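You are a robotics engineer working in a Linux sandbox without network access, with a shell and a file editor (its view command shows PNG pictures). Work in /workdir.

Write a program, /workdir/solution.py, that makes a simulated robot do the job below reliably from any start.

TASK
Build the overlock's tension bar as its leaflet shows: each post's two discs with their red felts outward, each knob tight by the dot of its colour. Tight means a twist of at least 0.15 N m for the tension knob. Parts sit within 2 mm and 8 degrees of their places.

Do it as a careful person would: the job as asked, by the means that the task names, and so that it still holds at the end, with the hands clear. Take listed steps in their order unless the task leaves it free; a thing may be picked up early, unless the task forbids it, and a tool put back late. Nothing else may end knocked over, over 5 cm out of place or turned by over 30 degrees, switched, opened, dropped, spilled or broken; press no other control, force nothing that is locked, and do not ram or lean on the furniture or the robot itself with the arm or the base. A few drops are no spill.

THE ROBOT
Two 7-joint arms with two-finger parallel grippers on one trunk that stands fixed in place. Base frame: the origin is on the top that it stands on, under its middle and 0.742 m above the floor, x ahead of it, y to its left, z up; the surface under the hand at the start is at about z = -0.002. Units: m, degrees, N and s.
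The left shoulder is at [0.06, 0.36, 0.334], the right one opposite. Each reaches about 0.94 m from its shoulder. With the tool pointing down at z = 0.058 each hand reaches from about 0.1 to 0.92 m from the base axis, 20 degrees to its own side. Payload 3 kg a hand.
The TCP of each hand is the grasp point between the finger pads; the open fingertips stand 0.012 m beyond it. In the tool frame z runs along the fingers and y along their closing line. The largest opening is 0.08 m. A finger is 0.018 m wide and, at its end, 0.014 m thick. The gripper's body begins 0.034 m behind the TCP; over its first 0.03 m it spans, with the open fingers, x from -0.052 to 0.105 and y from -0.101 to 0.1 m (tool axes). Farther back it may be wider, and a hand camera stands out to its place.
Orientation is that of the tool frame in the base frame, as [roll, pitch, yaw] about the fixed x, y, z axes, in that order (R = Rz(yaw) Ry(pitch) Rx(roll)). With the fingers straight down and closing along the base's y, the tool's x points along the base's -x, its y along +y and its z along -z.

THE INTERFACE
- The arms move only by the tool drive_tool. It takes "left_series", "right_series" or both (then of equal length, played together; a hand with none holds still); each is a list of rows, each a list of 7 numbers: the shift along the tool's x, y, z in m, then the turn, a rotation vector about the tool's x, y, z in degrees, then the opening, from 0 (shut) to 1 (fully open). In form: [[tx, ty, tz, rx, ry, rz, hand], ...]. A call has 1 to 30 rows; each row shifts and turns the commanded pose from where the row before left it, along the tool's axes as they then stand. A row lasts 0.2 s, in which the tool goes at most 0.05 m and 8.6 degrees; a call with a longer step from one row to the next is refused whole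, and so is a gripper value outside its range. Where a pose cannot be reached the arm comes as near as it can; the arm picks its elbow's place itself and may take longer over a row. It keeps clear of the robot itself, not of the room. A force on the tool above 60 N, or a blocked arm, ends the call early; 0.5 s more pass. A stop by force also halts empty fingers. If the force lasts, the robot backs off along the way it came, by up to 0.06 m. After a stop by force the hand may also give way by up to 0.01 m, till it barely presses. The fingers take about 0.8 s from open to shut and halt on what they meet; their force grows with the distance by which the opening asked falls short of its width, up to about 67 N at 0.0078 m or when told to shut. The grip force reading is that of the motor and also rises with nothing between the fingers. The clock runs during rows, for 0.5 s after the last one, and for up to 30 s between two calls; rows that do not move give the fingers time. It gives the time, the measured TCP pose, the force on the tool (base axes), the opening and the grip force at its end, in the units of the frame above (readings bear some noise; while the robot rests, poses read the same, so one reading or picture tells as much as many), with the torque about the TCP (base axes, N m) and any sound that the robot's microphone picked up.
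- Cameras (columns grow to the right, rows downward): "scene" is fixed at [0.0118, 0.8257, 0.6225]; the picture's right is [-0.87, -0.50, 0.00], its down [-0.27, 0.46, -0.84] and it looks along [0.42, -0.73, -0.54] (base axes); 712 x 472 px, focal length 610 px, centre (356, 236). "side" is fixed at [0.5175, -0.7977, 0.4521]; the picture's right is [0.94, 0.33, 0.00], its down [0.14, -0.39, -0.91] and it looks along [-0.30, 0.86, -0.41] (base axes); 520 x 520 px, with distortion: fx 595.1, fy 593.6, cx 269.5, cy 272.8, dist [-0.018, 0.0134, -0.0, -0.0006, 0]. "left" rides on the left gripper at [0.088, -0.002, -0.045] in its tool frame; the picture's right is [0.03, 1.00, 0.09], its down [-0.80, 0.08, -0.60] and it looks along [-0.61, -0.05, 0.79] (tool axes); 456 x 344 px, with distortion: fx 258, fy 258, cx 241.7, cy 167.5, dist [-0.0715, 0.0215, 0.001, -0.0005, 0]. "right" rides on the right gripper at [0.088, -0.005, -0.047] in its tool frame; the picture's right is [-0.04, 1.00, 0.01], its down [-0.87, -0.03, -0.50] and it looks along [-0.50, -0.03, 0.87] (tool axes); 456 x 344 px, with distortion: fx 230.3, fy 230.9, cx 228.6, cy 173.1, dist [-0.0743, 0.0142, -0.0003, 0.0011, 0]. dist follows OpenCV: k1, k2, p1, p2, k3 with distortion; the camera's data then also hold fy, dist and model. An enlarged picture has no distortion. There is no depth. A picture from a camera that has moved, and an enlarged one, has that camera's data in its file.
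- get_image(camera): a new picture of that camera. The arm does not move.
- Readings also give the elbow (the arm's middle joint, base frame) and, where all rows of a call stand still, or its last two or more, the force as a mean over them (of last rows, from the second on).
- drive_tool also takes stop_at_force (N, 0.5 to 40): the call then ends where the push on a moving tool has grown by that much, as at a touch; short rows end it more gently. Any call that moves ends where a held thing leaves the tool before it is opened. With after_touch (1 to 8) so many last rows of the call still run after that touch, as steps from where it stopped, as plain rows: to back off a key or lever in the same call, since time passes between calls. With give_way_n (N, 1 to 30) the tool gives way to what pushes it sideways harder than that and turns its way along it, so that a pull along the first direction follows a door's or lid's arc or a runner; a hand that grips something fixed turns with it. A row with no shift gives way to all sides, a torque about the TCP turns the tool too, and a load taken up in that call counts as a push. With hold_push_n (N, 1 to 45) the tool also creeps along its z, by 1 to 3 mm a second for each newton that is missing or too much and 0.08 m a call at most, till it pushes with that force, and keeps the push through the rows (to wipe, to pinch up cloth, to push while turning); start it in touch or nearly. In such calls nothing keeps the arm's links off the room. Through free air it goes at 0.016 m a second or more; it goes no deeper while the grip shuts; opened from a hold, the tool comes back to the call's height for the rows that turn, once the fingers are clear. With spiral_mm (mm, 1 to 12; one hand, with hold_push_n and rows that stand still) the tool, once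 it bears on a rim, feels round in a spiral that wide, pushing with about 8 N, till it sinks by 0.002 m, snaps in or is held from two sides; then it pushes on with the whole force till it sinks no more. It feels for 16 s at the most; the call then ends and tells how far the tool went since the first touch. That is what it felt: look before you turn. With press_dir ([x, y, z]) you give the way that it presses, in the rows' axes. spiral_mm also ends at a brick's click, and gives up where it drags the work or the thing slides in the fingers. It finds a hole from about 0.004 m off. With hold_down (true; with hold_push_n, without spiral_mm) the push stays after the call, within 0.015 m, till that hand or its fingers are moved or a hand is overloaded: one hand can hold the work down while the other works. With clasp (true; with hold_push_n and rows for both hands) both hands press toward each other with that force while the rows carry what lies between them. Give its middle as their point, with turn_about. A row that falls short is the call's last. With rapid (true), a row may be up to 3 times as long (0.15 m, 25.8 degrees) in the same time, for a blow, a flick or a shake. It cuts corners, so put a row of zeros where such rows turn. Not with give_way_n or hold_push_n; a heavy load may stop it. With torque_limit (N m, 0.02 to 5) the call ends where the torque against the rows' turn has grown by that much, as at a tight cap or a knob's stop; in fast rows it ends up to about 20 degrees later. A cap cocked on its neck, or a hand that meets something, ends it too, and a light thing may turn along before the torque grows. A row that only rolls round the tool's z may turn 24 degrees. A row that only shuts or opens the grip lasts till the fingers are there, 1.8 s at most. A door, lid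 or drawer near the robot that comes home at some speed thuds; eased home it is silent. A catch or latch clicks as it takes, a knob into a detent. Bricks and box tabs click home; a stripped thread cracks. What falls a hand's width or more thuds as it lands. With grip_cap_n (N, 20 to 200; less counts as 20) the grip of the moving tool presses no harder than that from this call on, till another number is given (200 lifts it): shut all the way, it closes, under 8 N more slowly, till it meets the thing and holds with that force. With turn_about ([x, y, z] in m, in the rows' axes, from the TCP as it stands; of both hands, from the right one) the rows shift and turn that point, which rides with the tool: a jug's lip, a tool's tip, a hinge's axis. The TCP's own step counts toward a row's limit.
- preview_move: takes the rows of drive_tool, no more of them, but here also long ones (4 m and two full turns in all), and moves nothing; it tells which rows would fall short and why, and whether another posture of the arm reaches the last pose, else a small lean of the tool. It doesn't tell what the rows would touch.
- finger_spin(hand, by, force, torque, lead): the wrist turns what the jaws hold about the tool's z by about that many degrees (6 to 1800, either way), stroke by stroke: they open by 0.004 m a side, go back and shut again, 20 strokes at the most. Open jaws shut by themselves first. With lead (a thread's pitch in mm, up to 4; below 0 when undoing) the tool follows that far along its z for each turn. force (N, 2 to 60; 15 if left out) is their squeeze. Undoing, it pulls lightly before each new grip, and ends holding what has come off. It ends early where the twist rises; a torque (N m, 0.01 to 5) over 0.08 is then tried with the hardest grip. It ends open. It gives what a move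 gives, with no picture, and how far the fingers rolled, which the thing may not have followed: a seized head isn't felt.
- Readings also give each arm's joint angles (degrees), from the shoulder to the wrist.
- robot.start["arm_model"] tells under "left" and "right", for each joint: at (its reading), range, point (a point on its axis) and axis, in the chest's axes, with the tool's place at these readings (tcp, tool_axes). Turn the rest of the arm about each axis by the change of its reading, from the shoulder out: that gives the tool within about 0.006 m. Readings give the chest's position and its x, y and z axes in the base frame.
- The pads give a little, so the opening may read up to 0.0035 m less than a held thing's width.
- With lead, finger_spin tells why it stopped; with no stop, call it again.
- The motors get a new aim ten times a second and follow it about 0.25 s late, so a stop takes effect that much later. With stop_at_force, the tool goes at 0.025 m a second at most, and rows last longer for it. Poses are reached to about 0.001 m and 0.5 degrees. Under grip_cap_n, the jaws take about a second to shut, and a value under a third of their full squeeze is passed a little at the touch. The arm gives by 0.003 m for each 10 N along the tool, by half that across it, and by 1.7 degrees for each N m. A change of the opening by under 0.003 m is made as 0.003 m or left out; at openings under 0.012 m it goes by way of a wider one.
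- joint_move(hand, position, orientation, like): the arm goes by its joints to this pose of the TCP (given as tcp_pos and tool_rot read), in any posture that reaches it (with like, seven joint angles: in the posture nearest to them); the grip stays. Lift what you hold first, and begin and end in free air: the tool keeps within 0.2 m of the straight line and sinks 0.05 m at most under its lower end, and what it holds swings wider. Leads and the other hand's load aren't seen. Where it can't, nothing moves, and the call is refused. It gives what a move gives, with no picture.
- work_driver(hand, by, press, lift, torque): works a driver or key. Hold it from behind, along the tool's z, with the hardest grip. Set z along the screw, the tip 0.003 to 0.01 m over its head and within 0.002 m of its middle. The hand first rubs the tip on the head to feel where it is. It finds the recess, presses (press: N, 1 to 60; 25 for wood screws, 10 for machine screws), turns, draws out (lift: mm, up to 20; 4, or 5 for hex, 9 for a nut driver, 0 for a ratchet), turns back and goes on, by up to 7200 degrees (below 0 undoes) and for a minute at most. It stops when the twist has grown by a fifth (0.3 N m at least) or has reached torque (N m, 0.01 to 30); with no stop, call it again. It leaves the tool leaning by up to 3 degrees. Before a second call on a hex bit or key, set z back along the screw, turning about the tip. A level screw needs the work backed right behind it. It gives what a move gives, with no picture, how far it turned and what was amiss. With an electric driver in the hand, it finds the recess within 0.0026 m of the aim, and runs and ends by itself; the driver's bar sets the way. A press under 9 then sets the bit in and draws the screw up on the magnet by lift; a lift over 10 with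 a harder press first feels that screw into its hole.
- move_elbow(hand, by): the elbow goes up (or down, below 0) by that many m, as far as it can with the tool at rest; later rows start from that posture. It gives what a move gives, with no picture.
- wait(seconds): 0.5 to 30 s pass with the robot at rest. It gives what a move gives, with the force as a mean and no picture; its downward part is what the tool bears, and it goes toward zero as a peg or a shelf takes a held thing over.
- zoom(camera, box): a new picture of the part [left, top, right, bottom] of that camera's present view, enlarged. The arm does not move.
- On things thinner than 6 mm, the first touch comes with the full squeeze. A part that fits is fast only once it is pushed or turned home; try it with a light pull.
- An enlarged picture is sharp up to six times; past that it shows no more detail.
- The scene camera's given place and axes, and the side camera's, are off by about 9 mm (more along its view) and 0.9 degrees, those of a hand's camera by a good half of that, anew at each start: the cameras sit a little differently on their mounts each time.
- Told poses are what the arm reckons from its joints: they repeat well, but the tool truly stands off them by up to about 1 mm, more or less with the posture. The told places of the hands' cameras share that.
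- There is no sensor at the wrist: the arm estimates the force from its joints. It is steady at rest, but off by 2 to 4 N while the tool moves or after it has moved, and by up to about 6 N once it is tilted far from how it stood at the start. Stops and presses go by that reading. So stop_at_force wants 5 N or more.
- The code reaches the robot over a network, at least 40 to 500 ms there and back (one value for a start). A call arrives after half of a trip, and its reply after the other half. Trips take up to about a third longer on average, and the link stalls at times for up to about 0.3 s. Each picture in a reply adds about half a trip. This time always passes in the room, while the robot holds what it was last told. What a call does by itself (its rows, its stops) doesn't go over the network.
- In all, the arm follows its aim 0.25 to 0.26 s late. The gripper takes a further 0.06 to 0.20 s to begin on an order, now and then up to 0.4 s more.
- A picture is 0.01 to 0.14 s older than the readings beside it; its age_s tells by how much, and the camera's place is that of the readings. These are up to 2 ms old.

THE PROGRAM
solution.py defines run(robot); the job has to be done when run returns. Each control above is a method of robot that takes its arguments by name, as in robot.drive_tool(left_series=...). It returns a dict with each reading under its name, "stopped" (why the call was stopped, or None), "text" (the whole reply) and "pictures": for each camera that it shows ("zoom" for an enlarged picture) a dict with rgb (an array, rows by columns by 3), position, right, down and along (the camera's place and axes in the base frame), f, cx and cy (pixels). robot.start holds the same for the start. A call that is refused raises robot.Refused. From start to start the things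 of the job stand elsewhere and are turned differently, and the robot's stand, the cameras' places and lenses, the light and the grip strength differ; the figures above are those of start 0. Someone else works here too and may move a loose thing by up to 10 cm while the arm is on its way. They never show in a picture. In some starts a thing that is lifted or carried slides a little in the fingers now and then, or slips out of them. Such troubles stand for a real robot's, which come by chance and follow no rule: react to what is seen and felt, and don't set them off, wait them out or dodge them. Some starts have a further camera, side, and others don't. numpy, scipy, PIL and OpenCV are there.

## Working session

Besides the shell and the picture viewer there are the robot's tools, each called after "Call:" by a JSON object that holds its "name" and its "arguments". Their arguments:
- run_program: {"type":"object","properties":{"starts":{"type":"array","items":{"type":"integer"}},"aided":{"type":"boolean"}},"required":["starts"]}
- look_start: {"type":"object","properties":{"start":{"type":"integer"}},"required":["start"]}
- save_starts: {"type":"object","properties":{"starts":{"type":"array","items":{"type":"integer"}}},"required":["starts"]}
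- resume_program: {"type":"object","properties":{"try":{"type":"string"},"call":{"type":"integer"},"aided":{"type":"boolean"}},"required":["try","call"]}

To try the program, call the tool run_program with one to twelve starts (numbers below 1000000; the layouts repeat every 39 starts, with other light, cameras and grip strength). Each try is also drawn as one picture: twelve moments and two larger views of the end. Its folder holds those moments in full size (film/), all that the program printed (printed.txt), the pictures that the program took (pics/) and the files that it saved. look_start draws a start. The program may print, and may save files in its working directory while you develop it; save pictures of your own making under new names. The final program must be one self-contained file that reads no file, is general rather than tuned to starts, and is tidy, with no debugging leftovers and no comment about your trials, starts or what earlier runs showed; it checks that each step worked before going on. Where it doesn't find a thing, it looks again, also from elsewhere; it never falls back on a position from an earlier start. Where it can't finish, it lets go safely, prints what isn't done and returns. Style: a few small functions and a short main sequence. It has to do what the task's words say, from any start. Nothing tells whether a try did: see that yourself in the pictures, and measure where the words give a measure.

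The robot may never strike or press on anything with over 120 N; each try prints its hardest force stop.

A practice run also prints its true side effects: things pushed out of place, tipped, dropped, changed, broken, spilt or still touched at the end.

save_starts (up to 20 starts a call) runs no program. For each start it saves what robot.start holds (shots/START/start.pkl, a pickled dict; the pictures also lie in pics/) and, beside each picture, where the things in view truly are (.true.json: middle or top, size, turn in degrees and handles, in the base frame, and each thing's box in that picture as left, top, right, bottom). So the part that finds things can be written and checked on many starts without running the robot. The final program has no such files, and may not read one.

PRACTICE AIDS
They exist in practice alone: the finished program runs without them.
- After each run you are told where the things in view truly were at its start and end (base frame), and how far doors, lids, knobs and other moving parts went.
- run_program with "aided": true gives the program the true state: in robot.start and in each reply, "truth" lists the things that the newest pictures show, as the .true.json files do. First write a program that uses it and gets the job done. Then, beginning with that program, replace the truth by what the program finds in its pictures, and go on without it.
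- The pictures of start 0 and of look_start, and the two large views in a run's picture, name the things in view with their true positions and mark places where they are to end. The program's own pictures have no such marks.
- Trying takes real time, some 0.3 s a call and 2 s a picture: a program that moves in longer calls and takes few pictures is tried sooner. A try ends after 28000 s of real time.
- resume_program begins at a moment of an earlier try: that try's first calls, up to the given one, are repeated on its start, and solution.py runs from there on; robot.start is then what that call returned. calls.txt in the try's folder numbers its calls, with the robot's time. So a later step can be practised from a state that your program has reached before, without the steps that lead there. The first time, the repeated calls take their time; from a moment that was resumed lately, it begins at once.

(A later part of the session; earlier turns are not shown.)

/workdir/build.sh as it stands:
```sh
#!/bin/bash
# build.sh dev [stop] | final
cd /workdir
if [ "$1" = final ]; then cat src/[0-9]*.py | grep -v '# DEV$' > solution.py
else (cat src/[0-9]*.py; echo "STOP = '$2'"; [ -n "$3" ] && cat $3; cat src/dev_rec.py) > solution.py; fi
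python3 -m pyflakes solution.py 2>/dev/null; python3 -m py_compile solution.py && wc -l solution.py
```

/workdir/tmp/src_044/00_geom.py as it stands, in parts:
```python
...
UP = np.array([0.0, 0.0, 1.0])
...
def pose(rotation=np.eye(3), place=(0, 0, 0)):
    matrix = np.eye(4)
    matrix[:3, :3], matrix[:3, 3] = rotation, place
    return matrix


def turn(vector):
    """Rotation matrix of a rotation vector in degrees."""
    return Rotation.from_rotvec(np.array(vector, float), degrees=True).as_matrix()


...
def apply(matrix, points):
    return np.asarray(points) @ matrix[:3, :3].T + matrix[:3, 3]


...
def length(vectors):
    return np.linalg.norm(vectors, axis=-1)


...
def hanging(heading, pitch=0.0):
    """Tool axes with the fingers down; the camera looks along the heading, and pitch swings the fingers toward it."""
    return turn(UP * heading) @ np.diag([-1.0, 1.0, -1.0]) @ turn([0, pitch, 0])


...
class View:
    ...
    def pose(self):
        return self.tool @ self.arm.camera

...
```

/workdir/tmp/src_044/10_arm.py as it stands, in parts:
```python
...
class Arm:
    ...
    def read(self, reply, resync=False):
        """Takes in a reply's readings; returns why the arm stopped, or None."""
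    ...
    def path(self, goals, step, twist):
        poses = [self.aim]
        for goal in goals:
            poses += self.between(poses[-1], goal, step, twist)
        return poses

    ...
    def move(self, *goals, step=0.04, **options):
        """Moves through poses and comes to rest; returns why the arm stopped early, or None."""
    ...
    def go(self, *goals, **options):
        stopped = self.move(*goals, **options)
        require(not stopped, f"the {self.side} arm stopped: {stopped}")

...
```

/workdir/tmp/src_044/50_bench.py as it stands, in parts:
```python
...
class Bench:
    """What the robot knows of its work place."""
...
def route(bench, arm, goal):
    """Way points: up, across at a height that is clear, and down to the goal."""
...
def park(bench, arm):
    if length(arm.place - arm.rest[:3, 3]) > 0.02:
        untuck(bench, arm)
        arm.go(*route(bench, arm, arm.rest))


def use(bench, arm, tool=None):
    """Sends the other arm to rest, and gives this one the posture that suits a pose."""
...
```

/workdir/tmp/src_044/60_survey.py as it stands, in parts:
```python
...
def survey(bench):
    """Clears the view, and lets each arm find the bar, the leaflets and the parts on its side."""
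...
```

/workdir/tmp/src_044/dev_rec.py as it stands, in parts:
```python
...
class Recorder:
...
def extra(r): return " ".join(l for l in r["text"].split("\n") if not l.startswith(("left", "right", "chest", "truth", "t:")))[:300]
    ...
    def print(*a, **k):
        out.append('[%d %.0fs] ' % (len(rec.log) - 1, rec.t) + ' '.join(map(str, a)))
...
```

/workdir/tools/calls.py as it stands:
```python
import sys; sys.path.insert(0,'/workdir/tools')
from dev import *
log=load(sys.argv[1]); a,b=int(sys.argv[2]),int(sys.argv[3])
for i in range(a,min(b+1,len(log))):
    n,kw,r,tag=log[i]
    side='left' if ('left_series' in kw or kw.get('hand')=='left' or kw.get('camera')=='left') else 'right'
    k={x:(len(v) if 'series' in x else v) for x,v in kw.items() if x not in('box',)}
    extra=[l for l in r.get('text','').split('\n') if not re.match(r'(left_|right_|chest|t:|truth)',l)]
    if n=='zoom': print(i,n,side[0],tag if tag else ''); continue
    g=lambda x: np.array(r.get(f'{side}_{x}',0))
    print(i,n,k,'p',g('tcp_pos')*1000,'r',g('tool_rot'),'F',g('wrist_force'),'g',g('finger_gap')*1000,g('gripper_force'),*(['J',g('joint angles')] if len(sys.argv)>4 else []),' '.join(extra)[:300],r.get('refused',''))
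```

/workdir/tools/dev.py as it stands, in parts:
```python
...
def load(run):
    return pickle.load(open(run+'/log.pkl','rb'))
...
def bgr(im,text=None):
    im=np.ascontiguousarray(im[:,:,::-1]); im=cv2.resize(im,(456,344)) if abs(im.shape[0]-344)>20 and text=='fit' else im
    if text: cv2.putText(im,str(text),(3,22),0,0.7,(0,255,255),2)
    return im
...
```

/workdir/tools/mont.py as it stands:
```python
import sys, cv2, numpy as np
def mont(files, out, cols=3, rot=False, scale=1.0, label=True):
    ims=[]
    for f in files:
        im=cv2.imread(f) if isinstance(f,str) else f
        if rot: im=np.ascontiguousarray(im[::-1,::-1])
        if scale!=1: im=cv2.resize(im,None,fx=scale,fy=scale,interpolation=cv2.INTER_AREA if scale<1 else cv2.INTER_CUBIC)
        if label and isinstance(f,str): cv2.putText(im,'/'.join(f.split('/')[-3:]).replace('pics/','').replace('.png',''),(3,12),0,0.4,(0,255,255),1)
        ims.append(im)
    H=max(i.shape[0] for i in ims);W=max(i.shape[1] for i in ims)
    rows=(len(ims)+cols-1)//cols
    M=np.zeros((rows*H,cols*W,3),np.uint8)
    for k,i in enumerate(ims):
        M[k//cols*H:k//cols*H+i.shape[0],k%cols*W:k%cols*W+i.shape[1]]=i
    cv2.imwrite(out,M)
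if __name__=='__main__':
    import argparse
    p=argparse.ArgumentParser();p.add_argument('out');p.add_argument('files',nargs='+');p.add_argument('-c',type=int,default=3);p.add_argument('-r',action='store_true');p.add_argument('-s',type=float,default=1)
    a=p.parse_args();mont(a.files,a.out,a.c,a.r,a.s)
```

```bash
cd /workdir && cat > tools/pics.py <<'E'
import sys,glob,json; sys.path.insert(0,'/workdir/tools')
from dev import *
d=sys.argv[1]; fs=sorted(glob.glob(d+'/pics/*.png'),key=lambda f:int(f.split('/')[-1].split('_')[0]))
num=lambda f:int(f.split('/')[-1].split('_')[0])
sel=[]
for a in sys.argv[2:]:
    if a.startswith('last'): sel+=fs[-int(a[4:]):]
    else: sel+=[f for f in fs if int(a.split('-')[0])<=num(f)<=int(a.split('-')[-1])]
ims=[]
for f in sel:
    j=json.load(open(f[:-3]+'json')); print(num(f),j['position'],j['along'])
    ims.append(bgr(cv2.resize(cv2.imread(f)[...,::-1],(400,300)),num(f)))
mont(ims,'/workdir/tmp/a.png',min(4,len(ims)))
E
python3 tools/pics.py runs/045_start27 last4; ls runs/045_start27/pics | grep png | tail -40 | tr '\n' ' '; tail -75 runs/045_start27/calls.txt | awk '{printf "%s:%s:%s ", $1,$2,substr($4,1,4)}'
```

```text
730 [0.3004, -0.4049, 0.3745] [0.0849, 0.0, -0.9964]
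731 [0.3004, -0.4049, 0.3745] [0.0849, 0.0, -0.9964]
739 [0.3327, -0.3606, 0.1122] [-0.9212, -0.0135, -0.3889]
741 [0.2802, -0.3609, 0.0476] [-0.9212, -0.0139, -0.389]
684_zoom.png 685_zoom.png 686_zoom.png 687_zoom.png 688_zoom.png 689_zoom.png 690_zoom.png 692_zoom.png 694_zoom.png 695_zoom.png 696_zoom.png 697_zoom.png 698_zoom.png 699_zoom.png 700_zoom.png 701_zoom.png 704_zoom.png 705_zoom.png 706_zoom.png 707_zoom.png 708_zoom.png 709_zoom.png 712_zoom.png 713_zoom.png 714_zoom.png 715_zoom.png 716_zoom.png 719_zoom.png 720_zoom.png 721_zoom.png 724_zoom.png 725_zoom.png 726_zoom.png 727_zoom.png 728_zoom.png 729_zoom.png 730_zoom.png 731_zoom.png 739_zoom.png 741_zoom.png 645:965.0:zoom 646:969.5:driv 647:973.8:driv 648:974.1:zoom 649:974.7:zoom 650:976.0:zoom 651:977.2:zoom 652:978.4:zoom 653:979.6:zoom 654:984.7:driv 655:987.4:driv 656:987.7:zoom 657:988.4:zoom 658:989.6:zoom 659:990.8:zoom 660:992.0:zoom 661:995.6:driv 662:999.0:driv 663:999.3:zoom 664:1000.0:zoom 665:1000.6:zoom 666:1003.3:driv 667:1003.7:zoom 668:1004.4:zoom 669:1005.0:zoom 670:1005.7:zoom 671:1006.9:zoom 672:1008.1:zoom 673:1009.4:zoom 674:1010.6:zoom 675:1014.2:driv 676:1014.6:prev 677:1018.9:driv 678:1020.9:join 679:1021.2:prev 680:1021.5:prev 681:1026.7:driv 682:1027.0:zoom 683:1029.3:driv 684:1029.6:zoom 685:1031.0:driv 686:1032.4:driv 687:1033.4:driv 688:1036.0:driv 689:1037.4:driv 690:1038.6:driv 691:1039.7:driv 692:1041.1:driv 693:1042.3:driv 694:1043.4:driv 695:1044.8:driv 696:1046.0:driv 697:1047.1:driv 698:1048.5:driv 699:1049.7:driv 700:1050.8:driv 701:1052.2:driv 702:1053.4:driv 703:1054.6:driv 704:1056.0:driv 705:1057.2:driv 706:1058.3:driv 707:1059.5:driv 708:1060.7:driv 709:1061.8:driv 710:1063.0:driv 711:1064.2:driv 712:1065.3:driv 713:1066.6:driv 714:1067.8:driv 715:1069.1:driv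 716:1070.3:driv 717:1071.7:driv 718:1081.3:driv 719:1083.5:driv 
```

View /workdir/tmp/a.png

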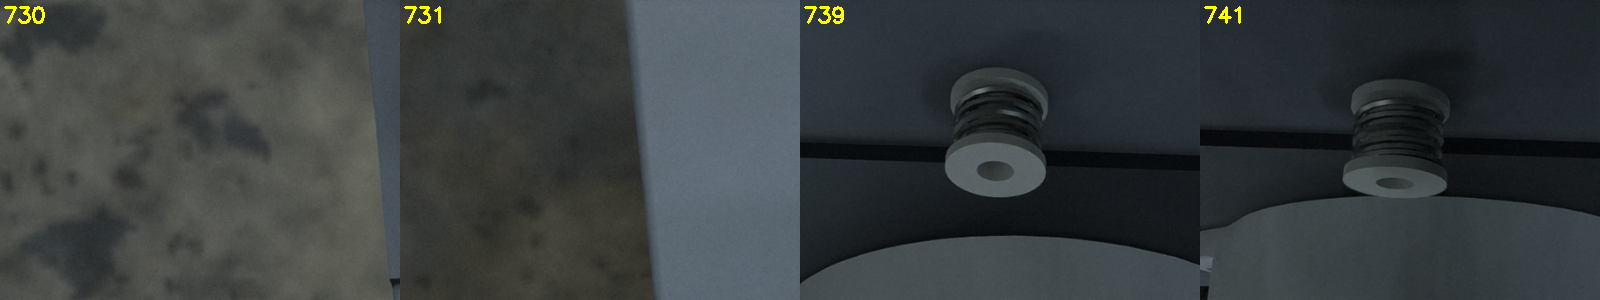

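```bash
cd /workdir && cat > tmp/exp_near.py <<'E'
def scan(*a, **k): pass
def run(robot):
    bench = Bench(robot); survey(bench)
    L, R = bench.arms
    for arm, bearing in ((R, -25), (L, -8)):
        out = turn(UP * bearing)[:, 0]
        for pitch, off in ((0, 0), (10, 0), (18, 0), (24, 0), (18, 15), (18, -15)):
            rot = hanging(180 + bearing + off, pitch)
            at = lambda d, h: pose(rot, R.base + out * d + UP * (bench.table + 0.008 + h) - rot[:, 2] * 0.013)
            try:
                use(bench, arm, at(0.17, 0.03)); arm.opening = 0.026
                arm.go(*route(bench, arm, at(0.17, 0.03)))
                for h in (0.03, 0):
                    s = arm.move(at(0.17, h), step=0.005, stop_at_force=8)
                    if s: print("X down", s, arm.place - at(0.17, h)[:3, 3], robot.last[arm.side + '_wrist_force'])
                    rows = arm.rows([at(0.09, h)], 0.004, 8)
                    t = robot.preview_move(**{arm.side + '_series': rows})['text']
                    s = arm.move(at(0.125, h), at(0.09, h), step=0.004, stop_at_force=8)
                    print("X", arm.side, pitch, off, h, 'd=%.3f' % length((apply(arm.pose, UP * 0.013) - R.base)[:2]), str(s)[:90], robot.last[arm.side + '_wrist_force'], arm.joints, '|', t[:200], '|', extra(robot.last)[:200])
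                    arm.move(at(0.17, h), step=0.01)
                arm.move(at(0.2, 0.05), step=0.01)
            except Trouble as e: print("X", arm.side, pitch, off, e, extra(robot.last))
        arm.move(at(0.26, 0.1), step=0.01)
    park(bench, arm)
E
./build.sh dev x tmp/exp_near.py
```

```text
1527 solution.py
```

Call:
{"name": "run_program", "arguments": {"starts": [21], "aided": true}}

```text
start 21: the program ran to its end; ended at 202 s after 115 calls; force stops 0; side effects: none; picture: runs/046_start21/film.png
truly, at the start (base frame, m): tension bar middle [0.298, 0.067, 0.022], turned 133.0 degrees; tension disc middle [0.34, -0.142, 0.01], turned -72.0 degrees; tension disc middle [0.429, -0.134, 0.01], turned 82.0 degrees; needle spring middle [0.428, 0.366, 0.007], turned 16.0 degrees; tension disc middle [0.433, -0.186, 0.01], turned 82.0 degrees; tension disc middle [0.344, -0.194, 0.01], turned 106.0 degrees; needle spring middle [0.29, 0.395, 0.007], turned -175.0 degrees; tension disc middle [0.349, -0.246, 0.01], turned 115.0 degrees; tension disc middle [0.439, -0.238, 0.01], turned 78.0 degrees; looper spring middle [0.326, 0.252, 0.007], turned -109.0 degrees; tension disc middle [0.443, -0.29, 0.01], turned 107.0 degrees; tension disc middle [0.354, -0.298, 0.01], turned 114.0 degrees; looper spring middle [0.449, 0.28, 0.007], turned 94.0 degrees; tension knob middle [0.36, 0.308, 0.009], turned 82.0 degrees; tension knob middle [0.429, 0.44, 0.009], turned 37.0 degrees; tension knob middle [0.528, -0.295, 0.001], turned -85.0 degrees
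truly, at the end (base frame, m): tension bar middle [0.298, 0.067, 0.022], turned 133.0 degrees; tension disc middle [0.34, -0.142, 0.01], turned -72.0 degrees; tension disc middle [0.429, -0.134, 0.01], turned 82.0 degrees; needle spring middle [0.428, 0.366, 0.007], turned 16.0 degrees; tension disc middle [0.433, -0.186, 0.01], turned 82.0 degrees; tension disc middle [0.344, -0.194, 0.01], turned 106.0 degrees; needle spring middle [0.29, 0.395, 0.007], turned -175.0 degrees; tension disc middle [0.349, -0.246, 0.01], turned 115.0 degrees; tension disc middle [0.439, -0.238, 0.01], turned 78.0 degrees; looper spring middle [0.326, 0.252, 0.007], turned -109.0 degrees; tension disc middle [0.443, -0.29, 0.01], turned 107.0 degrees; tension disc middle [0.354, -0.298, 0.01], turned 114.0 degrees; looper spring middle [0.449, 0.28, 0.007], turned 94.0 degrees; tension knob middle [0.36, 0.308, 0.009], turned 82.0 degrees; tension knob middle [0.429, 0.44, 0.009], turned 37.0 degrees; tension knob middle [0.528, -0.295, 0.001], turned -85.0 degrees
real 109 s [112 188s]    stop: out of reach [ 224.  -330.2  266.6] [ 35.4  54.5  69.9  80.7 -65.7  85.4 -66.5]
```

```bash
cd /workdir && grep " X " runs/046*/out.txt | sed 's/  */ /g' | cut -c1-520
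```

```text
[76 101s] X right 0 0 0.03 d=0.150 out of reach [1.6, 0.5, -0.8] [ -41.8 8.9 -2.2 170.9 -145.3 -0.2 -53.8] | right hand would fall short: row 6, 7, 8, 9, 10, 11, 12, 13, 14, 15, 16, 17, 18, 19, 20 (row 6: the arm would meet the robot's body; short by 0.004 m and 0.0 degrees; no clear posture reaches the last | 
[80 107s] X right 0 0 0 d=0.151 out of reach [2.0, 0.5, 0.8] [ -53.9 18.3 10.6 167.7 -152.3 6.6 -46.5] | right hand would fall short: row 6, 7, 8, 9, 10, 11, 12, 13, 14, 15, 16, 17, 18, 19, 20 (row 6: the arm would meet the robot's body; short by 0.004 m and 0.0 degrees; no clear posture reaches the last | 
[85 116s] X right 10 0 the right arm stopped: out of reach 
[88 121s] X right 18 0 the right arm stopped: out of reach 
[91 126s] X right 24 0 the right arm stopped: out of reach 
[94 132s] X right 18 15 the right arm stopped: out of reach 
[97 138s] X right 18 -15 the right arm stopped: out of reach 
[104 164s] X left 0 0 the left arm stopped: out of reach 
[105 165s] X left 10 0 the left arm stopped: out of reach 
[106 166s] X left 18 0 the left arm stopped: out of reach 
[107 169s] X left 24 0 the left arm stopped: out of reach 
[110 184s] X left 18 15 the left arm stopped: out of reach 
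[111 187s] X left 18 -15 the left arm stopped: out of reach 
```

```bash
cd /workdir && python3 tools/calls.py runs/046_start21 72 115 J | sed 's/  */ /g' | cut -c1-250; python3 - <<'E'
import sys; sys.path.insert(0,'/workdir/tools')
from dev import *
log=load('/workdir/runs/046_start21'); m=log[0][2]['arm_model']['right']
for k in m: print(k,m[k])
E
```

```text
72 joint_move {'hand': 'right', 'position': [0.30738963295931065, -0.47522995813746427, 0.11201469448160892], 'orientation': [-179.2863502106054, 1.124510356422642, -24.98533947105608], 'like': [18.577302600730462, 13.0, -51.0, 148.0, -156.0, -27.0, 
73 drive_tool {'right_series': 7} p [ 213.8 -431.9 42.1] r [179.7 0. -24.9] F [1. 0.7 0.6] g 26.3 0.0 J [ -34.5 10.1 -8.7 168.4 -140.5 -2. -57.7] right joints allow a turn about the tool's z of: [50.0, -40.0] 
74 drive_tool {'right_series': 2, 'stop_at_force': 8} p [ 214. -431.8 42.1] r [179.8 0. -24.9] F [1. 0.8 0.5] g 26.3 0.0 J [ -34.5 10.1 -8.8 168.4 -140.6 -2.1 -57.6] right joints allow a turn about the tool's z of: [50.0, -40.0] 
75 preview_move {'right_series': 20} p 0 r 0 F 0 g 0 0 J 0 right hand would fall short: row 6, 7, 8, 9, 10, 11, 12, 13, 14, 15, 16, 17, 18, 19, 20 (row 6: the arm would meet the robot's body; short by 0.004 m and 0.0 degrees; no clear posture reaches
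76 drive_tool {'right_series': 22, 'stop_at_force': 8} p [ 196.1 -423.5 42.4] r [179.8 0. -24.9] F [ 1.6 0.5 -0.8] g 26.3 0.0 J [ -41.8 8.9 -2.2 170.9 -145.3 -0.2 -53.8] right hand out of reach, approached as far as the arm can: row 7 (row 7: the arm
77 drive_tool {'right_series': 3} p [ 214.2 -431.9 42.1] r [-179.8 -0.1 -24.9] F [ 0.9 0.3 -0.7] g 26.3 0.0 J [ -37.9 10.2 -5.5 168.2 -142. -2. -56.4] right joints allow a turn about the tool's z of: [50.0, -40.0] 
78 drive_tool {'right_series': 8, 'stop_at_force': 8} p [ 214.1 -431.7 12.1] r [-179.8 -0.2 -24.9] F [1. 0.9 0.8] g 26.3 0.0 J [ -50.1 18.7 7.9 165.1 -148.6 4.4 -49. ] right joints allow a turn about the tool's z of: [50.0, -40.0] 
79 preview_move {'right_series': 20} p 0 r 0 F 0 g 0 0 J 0 right hand would fall short: row 6, 7, 8, 9, 10, 11, 12, 13, 14, 15, 16, 17, 18, 19, 20 (row 6: the arm would meet the robot's body; short by 0.004 m and 0.0 degrees; no clear posture reaches
80 drive_tool {'right_series': 22, 'stop_at_force': 8} p [ 196.2 -423.9 11.8] r [-179.8 -0.2 -24.9] F [2. 0.5 0.8] g 26.3 0.1 J [ -53.9 18.3 10.6 167.7 -152.3 6.6 -46.5] right hand out of reach, approached as far as the arm can: row 7 (row 7: the arm
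81 drive_tool {'right_series': 3} p [ 214. -430.8 12.8] r [179.7 0.1 -24.9] F [1.2 0.6 0.4] g 26.3 0.1 J [ -48.2 18.3 6.3 165.3 -147.1 4.2 -50.1] right joints allow a turn about the tool's z of: [50.0, -40.0] 
82 drive_tool {'right_series': 7} p [ 241.4 -444.1 61.9] r [179.9 0.2 -24.9] F [ 1.9 -0.1 -0.3] g 26.3 0.1 J [ 5.8 10.7 -45.1 164. -138.8 -11.3 -54.6] right joints allow a turn about the tool's z of: [20.0, -150.0] 
83 drive_tool {'right_series': 4} p [ 314.3 -477.5 114.4] r [179.8 0.2 -25. ] F [ 1.4 1.1 -0.8] g 26.3 0.1 J [ 30.5 16.4 -64.2 148.4 -148. -28.2 -36.6] right joints allow a turn about the tool's z of: [170.0, -190.0] 
84 joint_move {'hand': 'right', 'position': [0.30738963295931065, -0.47522995813746427, 0.11201469448160892], 'orientation': [-179.2863502106054, 1.124510356422642, -24.98533947105608], 'like': [18.577302600730462, 13.0, -51.0, 148.0, -156.0, -27.0, 
85 drive_tool {'right_series': 8} p [ 268. -456.8 82.1] r [179.7 -9.9 -24.8] F [ 1.1 0.6 -1.6] g 26.3 0.0 J [ 16.7 0.9 -57.4 166. -141.8 -5. -53.6] right hand out of reach, approached as far as the arm can: row 5 (row 5: the arm would meet the robot'
86 drive_tool {'right_series': 3} p [ 312.8 -478.3 115.6] r [179.9 -9.9 -24.9] F [0.7 0.5 0.3] g 26.3 0.0 J [ 37.5 3.8 -67.9 153.8 -163.9 -15.5 -20.3] right joints allow a turn about the tool's z of: [120.0, -180.0] 
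87 joint_move {'hand': 'right', 'position': [0.30738963295931065, -0.47522995813746427, 0.11201469448160892], 'orientation': [-179.2863502106054, 1.124510356422642, -24.98533947105608], 'like': [18.577302600730462, 13.0, -51.0, 148.0, -156.0, -27.0, 
88 drive_tool {'right_series': 9} p [ 314. -478.8 114.9] r [-179.7 -12.2 -24.8] F [ 0.1 2.4 -1.2] g 26.3 0.1 J [ 48.5 1.9 -79.2 155. -164.9 -12.9 -20. ] right hand out of reach, approached as far as the arm can: row 4 (row 4: joint 5 at its end (1 is
89 drive_tool {'right_series': 2} p [ 313.6 -479.5 115. ] r [-179.5 -11.8 -24.8] F [ 0. 0.9 -1.4] g 26.3 0.1 J [ 45.9 2.3 -77.9 155.1 -162. -13.4 -24.1] right joints allow a turn about the tool's z of: [130.0, -180.0] 
90 joint_move {'hand': 'right', 'position': [0.3073896329593107, -0.47522995813746416, 0.11201469448160885], 'orientation': [-179.28635021060543, 1.1245103564226546, -24.985339471056065], 'like': [18.577302600730476, 13.0, -51.0, 148.0, -156.0, -27.0
91 drive_tool {'right_series': 10} p [ 313.8 -478.4 114.8] r [-179.3 -12.2 -25.1] F [-0.2 0.9 -1.5] g 26.3 0.1 J [ 44.2 1.4 -75.1 155.2 -164.9 -12.7 -20.2] right hand out of reach, approached as far as the arm can: row 4 (row 4: joint 5 at its end (1
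92 drive_tool {'right_series': 2} p [ 313.9 -478.3 114.8] r [-179.1 -11.8 -25.1] F [-0.3 0.3 -1. ] g 26.3 0.1 J [ 41.5 2. -73.7 155.2 -161.3 -13.3 -24.8] right joints allow a turn about the tool's z of: [140.0, -180.0] 
93 joint_move {'hand': 'right', 'position': [0.3066782203819787, -0.47676213796443856, 0.11201478346977901], 'orientation': [-179.01400619803977, 0.8953334727727125, -9.984633836423912], 'like': [18.218696339398804, 13.0, -51.0, 148.0, -156.0, -27.0,
94 drive_tool {'right_series': 9} p [ 289.9 -468.7 98.1] r [179.9 -18.3 -10.1] F [1.5 3.3 0.9] g 26.3 0.0 J [ 33.3 -12.3 -83.9 167.7 -140. 0.3 -81.9] right hand out of reach, approached as far as the arm can: row 5 (row 5: the arm would meet the robo
95 drive_tool {'right_series': 2} p [ 313.2 -479.5 115.1] r [-180. -18.1 -10.1] F [-0.9 1.1 -1.1] g 26.3 0.0 J [ 24.5 -7. -71.1 163.4 -136.5 -6. -80.1] right joints allow a turn about the tool's z of: [10.0, -160.0] 
96 joint_move {'hand': 'right', 'position': [0.3080881888528595, -0.473688768892051, 0.11201473920420774], 'orientation': [-179.6097020372706, 1.2733713495833587, -39.98801069141464], 'like': [18.93590886206212, 13.0, -51.0, 148.0, -156.0, -27.0, -13
97 drive_tool {'right_series': 9} p [ 287.5 -464.2 96.2] r [-179.9 -17.7 -40.1] F [-0.3 1.1 0.1] g 26.3 0.0 J [ 97.7 6.2 -123.1 163.7 -164.9 -2.6 0.4] right hand out of reach, approached as far as the arm can: row 6 (row 6: the arm would meet the rob
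98 drive_tool {'right_series': 3} p [ 292.4 -467. 111.6] r [180. -18.1 -40.1] F [ 0.9 1.2 -1.8] g 26.3 0.2 J [ 109.1 8.6 -134.5 163.1 -164.8 -5.6 0.4] right joints allow a turn about the tool's z of: [170.0, -200.0] 
99 drive_tool {'right_series': 2} p [ 313.3 -476.7 115.1] r [180. -18.1 -40.1] F [ 0.8 2.8 -1.3] g 26.3 0.1 J [ 92.3 7.6 -119.6 159.4 -160.3 -7.1 -5.6] right joints allow a turn about the tool's z of: [180.0, -200.0] 
100 joint_move {'hand': 'right', 'position': [0.26780071138117656, -0.18272056560337246, 0.11201479465960124], 'orientation': [-178.9972946211204, 0.8765758208864465, 56.877462891540574], 'like': [84.0, 13.0, -51.0, 148.0, -156.0, -27.0, -45.0]} p [ 
101 joint_move {'hand': 'right', 'position': [0.3097129015718772, -0.15025543432803268, 0.19130480529352084], 'orientation': [-179.9939484495804, -0.00033314080138093237, -95.00236838577334], 'like': [40.0, -25.0, 0.0, 168.0, 0.0, 37.0, -45.0]} p [ 3
102 drive_tool {'right_series': 18} p [ 420.3 -552.8 419.2] r [-179.9 -0.3 151.8] F [ 0.9 0.2 -2.1] g 26.3 0.0 J [ -9. -28.2 -16. 132.8 -7.8 74.9 7.1] right joints allow a turn about the tool's z of: [120.0, -270.0] 
103 drive_tool {'left_series': 30} p [ 458.3 -198.9 182. ] r [-179.9 -0.1 38.5] F [1.1 2.2 0.2] g 26.200000000000003 0.1 J [ 25.4 39. 35.5 92.7 -25.9 56.9 -72.1] left joints allow a turn about the tool's z of: [150.0, -210.0] 
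104 drive_tool {'left_series': 11} p [ 252.8 -368.8 121.9] r [179.9 0. -3.7] F [1. 1.9 0.4] g 26.200000000000003 0.2 J [ 41.4 68.3 57.7 68.3 -56.2 71. -86.1] left hand out of reach, approached as far as the arm can: row 8 (row 8: the arm would meet t
105 drive_tool {'left_series': 6} p [ 252.9 -368.8 122. ] r [179.9 0. -3.6] F [1. 1.8 0.2] g 26.200000000000003 0.1 J [ 41.4 68.3 57.7 68.3 -56.2 70.9 -86.1] left hand out of reach, approached as far as the arm can: row 2 (row 2: the arm would meet t
106 drive_tool {'left_series': 7} p [ 252.9 -368.8 122. ] r [179.9 0. -3.6] F [1. 1.8 0.3] g 26.200000000000003 0.1 J [ 41.4 68.3 57.7 68.3 -56.2 70.9 -86.1] left hand out of reach, approached as far as the arm can: row 2 (row 2: the arm would meet t
107 drive_tool {'left_series': 17} p [ 191.8 -371.6 295. ] r [180. -10.2 -5.4] F [1.3 1.1 0.5] g 26.200000000000003 0.1 J [ 44.4 57. 68.3 67.6 -61.5 87. -80.8] left hand out of reach, approached as far as the arm can: row 7 (row 7: the arm would meet
108 drive_tool {'left_series': 20} p [314.3 147.6 190.6] r [-179.9 -0.3 34.2] F [ 1.3 0.6 -0.9] g 26.200000000000003 0.1 J [-77.1 57.5 108.7 161.8 -62.2 65. -61.8] left joints allow a turn about the tool's z of: [150.0, -210.0] 
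109 joint_move {'hand': 'left', 'position': [0.30978521313966373, 0.15052271040662207, 0.19131474844879945], 'orientation': [179.99959428508052, 0.0007312077236062343, 95.00289582406917], 'like': [40.0, -25.0, 0.0, 168.0, 0.0, 37.0, -45.0]} p [309.8 
110 drive_tool {'left_series': 22} p [ 269.9 -286.9 129.6] r [-179.9 -14.5 23.4] F [0.5 0.6 1.5] g 26.200000000000003 0.2 J [ 44.2 45.9 38.7 91.3 -47.7 62.5 -54.9] left hand out of reach, approached as far as the arm can: row 16 (row 16: the arm woul
111 drive_tool {'left_series': 19} p [ 208.6 -316.7 296. ] r [180. -15.6 10.9] F [1.8 1. 0.3] g 26.200000000000003 0.1 J [ 34.6 51.8 72.3 81.6 -63. 89. -61. ] left hand out of reach, approached as far as the arm can: row 7 (row 7: the arm would meet 
112 drive_tool {'left_series': 24} p [ 224. -330.2 266.6] r [179.9 -15.7 5.7] F [1.2 1.2 2.1] g 26.200000000000003 0.1 J [ 35.4 54.5 69.9 80.7 -65.7 85.4 -66.5] left hand out of reach, approached as far as the arm can: row 4 (row 4: the arm would mee
113 drive_tool {'left_series': 18} p [314.4 147.2 190.5] r [179.6 -0.2 42.3] F [ 2.1 -1. -0.1] g 26.200000000000003 0.1 J [-75.8 61.3 107.4 161.6 -64.9 67.9 -52.3] left joints allow a turn about the tool's z of: [160.0, -210.0] 
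114 joint_move {'hand': 'left', 'position': [0.30978521313966373, 0.15052271040662207, 0.19131474844879945], 'orientation': [179.99959428508052, 0.0007312077236062343, 95.00289582406917], 'like': [40.0, -25.0, 0.0, 168.0, 0.0, 37.0, -45.0]} p [309.7 
115 drive_tool {'left_series': 18} p [420. 552.4 419.8] r [ 179.9 0. -151.8] F [ 2.5 -0.8 0.1] g 26.200000000000003 0.0 J [ -9.6 -28.4 -15.4 133.1 -7.7 74.7 7. ] left joints allow a turn about the tool's z of: [270.0, -120.0] 
at [32.41, 14.02, 6.08, 112.14, -1.87, 53.92, 39.31]
range [[-164.0, 164.0], [-99.0, 99.0], [-164.0, 164.0], [6.0, 174.0], [-164.0, 164.0], [-33.0, 179.0], [-209.0, 119.0]]
point [[0.06, -0.36, 0.0], [0.06, -0.36, 0.0], [0.1246, -0.319, 0.3066], [0.1871, -0.2689, 0.2868], [0.4662, -0.0432, 0.1273], [0.4662, -0.0432, 0.1273], [0.5343, 0.0126, 0.0204]]
axis [[0.0, 0.0, 1.0], [-0.536, 0.8442, 0.0], [0.2045, 0.1299, 0.9702], [-0.6198, 0.7844, 0.0257], [0.6248, 0.5129, -0.5887], [-0.6349, 0.7726, -0.0007], [0.0007, -0.0004, -1.0]]
slides [False, False, False, False, False, False, False]
tcp [0.5343, 0.0126, -0.0796]
tool_axes [[-1.0, -0.0017, -0.0007], [-0.0017, 1.0, -0.0004], [0.0007, -0.0004, -1.0]]
```

```bash
cd /workdir && cat > tmp/exp_near.py <<'E'
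def scan(*a, **k): pass
def run(robot):
    bench = Bench(robot); survey(bench)
    L, R = bench.arms
    for arm, bearing in ((L, -8),):
        out = turn(UP * bearing)[:, 0]
        for pitch, off in ((24, 0), (18, 0), (10, 0), (0, 0), (18, 15), (18, -15)):
            rot = hanging(180 + bearing + off, pitch)
            at = lambda d, h: pose(rot, R.base + out * d + UP * (bench.table + 0.008 + h) - rot[:, 2] * 0.013)
            try:
                use(bench, arm, at(0.17, 0.03)); arm.opening = 0.026
                arm.go(*route(bench, arm, at(0.25, 0.05)))
                for h in (0.03, 0):
                    s = arm.move(at(0.18, 0.04), at(0.18, h), step=0.005, stop_at_force=8)
                    if s: print("X down", s, arm.place - at(0.18, h)[:3, 3], robot.last[arm.side + '_wrist_force'])
                    s = arm.move(at(0.125, h), at(0.09, h), step=0.004, stop_at_force=8)
                    print("X", arm.side, pitch, off, h, 'd=%.3f' % length((apply(arm.pose, UP * 0.013) - R.base)[:2]), str(s)[:90], robot.last[arm.side + '_wrist_force'], arm.joints, '|', extra(robot.last)[60:200])
                    arm.move(at(0.18, h), step=0.01)
                arm.move(at(0.18, 0.04), at(0.25, 0.05), step=0.01)
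            except Trouble as e: print("X", arm.side, pitch, off, e, extra(robot.last))
        arm.move(at(0.26, 0.1), step=0.01)
    park(bench, arm)
E
./build.sh dev x tmp/exp_near.py
```

```text
1525 solution.py
```

Call:
{"name": "run_program", "arguments": {"starts": [21], "aided": true}}

```text
start 21: the program ran to its end; ended at 203 s after 106 calls; force stops 0; side effects: none; picture: runs/047_start21/film.png
truly, at the start (base frame, m): tension bar middle [0.298, 0.067, 0.022], turned 133.0 degrees; tension disc middle [0.34, -0.142, 0.01], turned -72.0 degrees; tension disc middle [0.429, -0.134, 0.01], turned 82.0 degrees; needle spring middle [0.428, 0.366, 0.007], turned 16.0 degrees; tension disc middle [0.433, -0.186, 0.01], turned 82.0 degrees; tension disc middle [0.344, -0.194, 0.01], turned 106.0 degrees; needle spring middle [0.29, 0.395, 0.007], turned -175.0 degrees; tension disc middle [0.349, -0.246, 0.01], turned 115.0 degrees; tension disc middle [0.439, -0.238, 0.01], turned 78.0 degrees; looper spring middle [0.326, 0.252, 0.007], turned -109.0 degrees; tension disc middle [0.443, -0.29, 0.01], turned 107.0 degrees; tension disc middle [0.354, -0.298, 0.01], turned 114.0 degrees; looper spring middle [0.449, 0.28, 0.007], turned 94.0 degrees; tension knob middle [0.36, 0.308, 0.009], turned 82.0 degrees; tension knob middle [0.429, 0.44, 0.009], turned 37.0 degrees; tension knob middle [0.528, -0.295, 0.001], turned -85.0 degrees
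truly, at the end (base frame, m): tension bar middle [0.298, 0.067, 0.022], turned 133.0 degrees; tension disc middle [0.34, -0.142, 0.01], turned -72.0 degrees; tension disc middle [0.429, -0.134, 0.01], turned 82.0 degrees; needle spring middle [0.428, 0.366, 0.007], turned 16.0 degrees; tension disc middle [0.433, -0.186, 0.01], turned 82.0 degrees; tension disc middle [0.344, -0.194, 0.01], turned 106.0 degrees; needle spring middle [0.29, 0.395, 0.007], turned -175.0 degrees; tension disc middle [0.349, -0.246, 0.01], turned 115.0 degrees; tension disc middle [0.439, -0.238, 0.01], turned 78.0 degrees; looper spring middle [0.326, 0.252, 0.007], turned -109.0 degrees; tension disc middle [0.443, -0.29, 0.01], turned 107.0 degrees; tension disc middle [0.354, -0.298, 0.01], turned 114.0 degrees; looper spring middle [0.449, 0.28, 0.007], turned 94.0 degrees; tension knob middle [0.36, 0.308, 0.009], turned 82.0 degrees; tension knob middle [0.429, 0.44, 0.009], turned 37.0 degrees; tension knob middle [0.528, -0.295, 0.001], turned -85.0 degrees
real 105 s [101 184s]    stop: out of reach [ 237.3 -383.9   51.4] [ 49.3  67.6  45.   73.2 -70.8  57.2 -90.3]
```

```bash
cd /workdir && grep " X " runs/047*/out.txt | sed 's/  */ /g' | cut -c1-300
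```

```text
[72 99s] X left 24 0 the left arm stopped: out of reach 
[73 101s] X left 18 0 the left arm stopped: out of reach 
[76 109s] X left 10 0 0.03 d=0.169 out of reach [1.3, 1.0, 0.2] [ 49.1 73.1 50.7 66.6 -66.7 64.9 -81.8] | 
[79 115s] X left 10 0 0 d=0.172 out of reach [1.7, 1.9, 1.3] [ 49.7 76.9 50.6 64.1 -69. 63.8 -81.9] | 
[86 143s] X left 0 0 0.03 d=0.153 out of reach [0.0, 1.8, 0.4] [ 45.9 78.1 58.8 64.1 -64.3 68.5 -86.2] | 
[89 151s] X left 0 0 0 d=0.153 out of reach [2.5, 2.6, 0.1] [ 47.5 80.2 56. 62.3 -63.7 65.9 -86.8] | 
[92 158s] X left 18 15 the left arm stopped: out of reach 
[96 178s] X down out of reach [ 0.004 -0.0006 0.0124] [1.3, 1.3, 0.2]
[97 179s] X left 18 -15 0.03 d=0.184 out of reach [1.3, 1.3, 0.2] [ 49.1 67.4 45.1 73.2 -70.8 57.4 -90.5] | 
[99 182s] X down out of reach [ 0.0028 -0.0006 0.0399] [1.7, 0.7, 1.1]
[100 183s] X left 18 -15 0 d=0.183 out of reach [1.7, 0.7, 1.0] [ 49.3 67.6 45. 73.2 -70.8 57.2 -90.3] | 
```

```bash
cd /workdir && python3 tools/calls.py runs/047_start21 70 80 J | sed 's/  */ /g' | cut -c1-330; python3 - <<'E'
import sys; sys.path.insert(0,'/workdir'); 
import numpy as np
exec(open('/workdir/src/00_geom.py').read())
print(hanging(180,24).round(2))
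E
```

```text
70 drive_tool {'right_series': 25} p [ 421.7 -551.7 418.9] r [-179.9 0.1 151.9] F [2.2 0.3 0.5] g 79.9 0.1 J [-15. -27.7 -10.9 133.1 -5.3 74.1 5. ] right joints allow a turn about the tool's z of: [180.0, -270.0] 
71 drive_tool {'left_series': 30} p [ 493.3 -191. 180.2] r [-179.8 -19.1 38.5] F [-0.2 1.6 -0.2] g 26.3 0.1 J [ 30.8 42.5 33.2 85.7 -45. 67.2 -62.4] left joints allow a turn about the tool's z of: [150.0, -190.0] 
72 drive_tool {'left_series': 11} p [ 319.9 -362.9 123.9] r [-179.7 -23.4 -0.4] F [ 1.8 1. -0.5] g 26.3 0.1 J [ 51.7 57.7 35.2 71. -60. 64.1 -77.9] left hand out of reach, approached as far as the arm can: row 7 (row 7: the arm would meet the other arm; short by 0.012 m and 2.0 degrees) left joints allow a turn about the tool's 
73 drive_tool {'left_series': 6} p [ 320.3 -362.2 124.8] r [-180. -23.1 -0.2] F [0.4 2. 0.9] g 26.3 0.1 J [ 51.4 57.5 35.4 71.5 -59.8 63.7 -77.9] left hand out of reach, approached as far as the arm can: row 2 (row 2: the arm would meet the other arm; short by 0.023 m and 5.0 degrees) left joints allow a turn about the tool's z 
74 drive_tool {'left_series': 6} p [ 304.9 -393.9 61.6] r [-179.9 -10. -8. ] F [0. 0.7 1.3] g 26.3 0.1 J [ 49.7 76.1 49.7 53.8 -63.5 67.8 -92.9] left joints allow a turn about the tool's z of: [110.0, -220.0] 
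75 drive_tool {'left_series': 18, 'stop_at_force': 8} p [ 235.3 -384.3 42. ] r [180. -10. -8.1] F [-0.1 1.5 -0.1] g 26.3 0.1 J [ 49. 73.7 50.8 65.2 -66.7 65.1 -83. ] left joints allow a turn about the tool's z of: [30.0, -40.0] 
76 drive_tool {'left_series': 24, 'stop_at_force': 8} p [ 224.9 -383.2 42.1] r [180. -10.1 -8. ] F [1.3 1. 0.2] g 26.3 0.1 J [ 49.1 73.1 50.7 66.6 -66.7 64.9 -81.8] left hand out of reach, approached as far as the arm can: row 4 (row 4: the arm would meet the robot's body; short by 0.004 m and 0.0 degrees) left joints allow a tu
77 drive_tool {'left_series': 3} p [ 236.4 -384.6 42. ] r [180. -10. -8.1] F [-0.2 -0.9 1.9] g 26.3 0.1 J [ 49.1 73.7 50.5 65. -66.4 65. -83.2] left joints allow a turn about the tool's z of: [30.0, -40.0] 
78 drive_tool {'left_series': 11, 'stop_at_force': 8} p [ 236.3 -384. 12.2] r [180. -10.1 -8. ] F [ 0.8 -0.3 -0.1] g 26.3 0.1 J [ 50.5 76.3 48.6 63.1 -66.7 62.9 -83.2] left joints allow a turn about the tool's z of: [30.0, -40.0] 
79 drive_tool {'left_series': 24, 'stop_at_force': 8} p [ 228.5 -382.9 12. ] r [180. -10.1 -8. ] F [1.7 1.9 1.3] g 26.3 0.1 J [ 49.7 76.9 50.6 64.1 -69. 63.8 -81.9] left hand out of reach, approached as far as the arm can: row 3 (row 3: the arm would meet the other arm; short by 0.004 m and 0.0 degrees) left joints allow a turn 
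80 drive_tool {'left_series': 2} p [ 235.5 -384.4 11.9] r [180. -10. -8.] F [0.8 0.4 0.3] g 26.3 0.1 J [ 49.8 77.3 50.4 62.9 -68.7 63.9 -82.9] left joints allow a turn about the tool's z of: [30.0, -40.0] 
[[ 0.91 -0.    0.41]
 [-0.   -1.   -0.  ]
 [ 0.41  0.   -0.91]]
```

View /workdir/runs/047_start21/film.png

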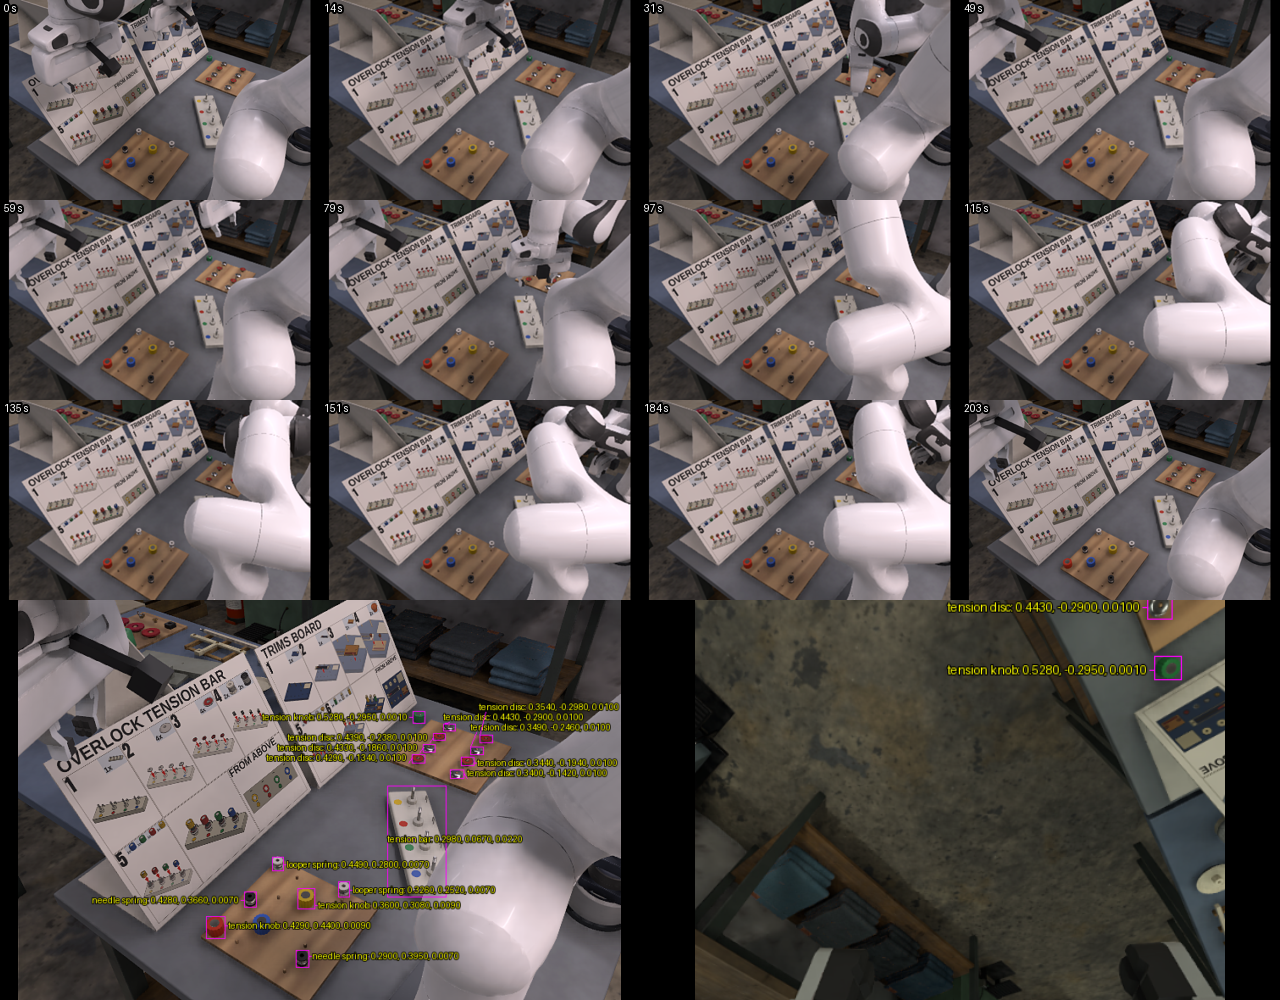

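```bash
cd /workdir && sed -i 's/for arm, bearing in ((L, -8),):/for arm, bearing in ((R, -25), (L, -8)):/; s/for pitch, off in .*/for pitch, off in ((-10, 0), (-20, 0), (-25, 0), (-30, 0), (-20, 15), (-20, -15)):/; s/\[60:200\]/[50:200]/' tmp/exp_near.py && sed -i 's/extra(robot.last)\[50:200\]/[l[50:150] for l in robot.last["text"].split("\\n") if "out of reach" in l]/' tmp/exp_near.py && ./build.sh dev x tmp/exp_near.py
```

```text
1525 solution.py
```

Call:
{"name": "run_program", "arguments": {"starts": [21], "aided": true}}

```text
start 21: the program ran to its end; ended at 156 s after 102 calls; force stops 0; side effects: none; picture: runs/048_start21/film.png
truly, at the start (base frame, m): tension bar middle [0.298, 0.067, 0.022], turned 133.0 degrees; tension disc middle [0.34, -0.142, 0.01], turned -72.0 degrees; tension disc middle [0.429, -0.134, 0.01], turned 82.0 degrees; needle spring middle [0.428, 0.366, 0.007], turned 16.0 degrees; tension disc middle [0.433, -0.186, 0.01], turned 82.0 degrees; tension disc middle [0.344, -0.194, 0.01], turned 106.0 degrees; needle spring middle [0.29, 0.395, 0.007], turned -175.0 degrees; tension disc middle [0.349, -0.246, 0.01], turned 115.0 degrees; tension disc middle [0.439, -0.238, 0.01], turned 78.0 degrees; looper spring middle [0.326, 0.252, 0.007], turned -109.0 degrees; tension disc middle [0.443, -0.29, 0.01], turned 107.0 degrees; tension disc middle [0.354, -0.298, 0.01], turned 114.0 degrees; looper spring middle [0.449, 0.28, 0.007], turned 94.0 degrees; tension knob middle [0.36, 0.308, 0.009], turned 82.0 degrees; tension knob middle [0.429, 0.44, 0.009], turned 37.0 degrees; tension knob middle [0.528, -0.295, 0.001], turned -85.0 degrees
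truly, at the end (base frame, m): tension bar middle [0.298, 0.067, 0.022], turned 133.0 degrees; tension disc middle [0.34, -0.142, 0.01], turned -72.0 degrees; tension disc middle [0.429, -0.134, 0.01], turned 82.0 degrees; needle spring middle [0.428, 0.366, 0.007], turned 16.0 degrees; tension disc middle [0.433, -0.186, 0.01], turned 82.0 degrees; tension disc middle [0.344, -0.194, 0.01], turned 106.0 degrees; needle spring middle [0.29, 0.395, 0.007], turned -175.0 degrees; tension disc middle [0.349, -0.246, 0.01], turned 115.0 degrees; tension disc middle [0.439, -0.238, 0.01], turned 78.0 degrees; looper spring middle [0.326, 0.252, 0.007], turned -109.0 degrees; tension disc middle [0.443, -0.29, 0.01], turned 107.0 degrees; tension disc middle [0.354, -0.298, 0.01], turned 114.0 degrees; looper spring middle [0.449, 0.28, 0.007], turned 94.0 degrees; tension knob middle [0.36, 0.308, 0.009], turned 82.0 degrees; tension knob middle [0.429, 0.44, 0.009], turned 37.0 degrees; tension knob middle [0.528, -0.295, 0.001], turned -85.0 degrees
real 81 s CRASH <run_path>.Trouble: the left arm stopped: out of reach
```

```bash
cd /workdir && grep " X " runs/048*/out.txt | sed 's/  */ /g' | cut -c1-260
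```

```text
[73 96s] X right -10 0 the right arm stopped: out of reach 
[76 100s] X right -20 0 the right arm stopped: out of reach 
[79 106s] X right -25 0 the right arm stopped: out of reach 
[82 111s] X right -30 0 the right arm stopped: out of reach 
[85 117s] X right -20 15 the right arm stopped: out of reach 
[88 121s] X right -20 -15 the right arm stopped: out of reach 
[95 147s] X left -10 0 the left arm stopped: out of reach 
[96 149s] X left -20 0 the left arm stopped: out of reach 
[97 150s] X left -25 0 the left arm stopped: out of reach 
[98 151s] X left -30 0 the left arm stopped: out of reach 
[99 153s] X left -20 15 the left arm stopped: out of reach 
[100 154s] X left -20 -15 the left arm stopped: out of reach 
```

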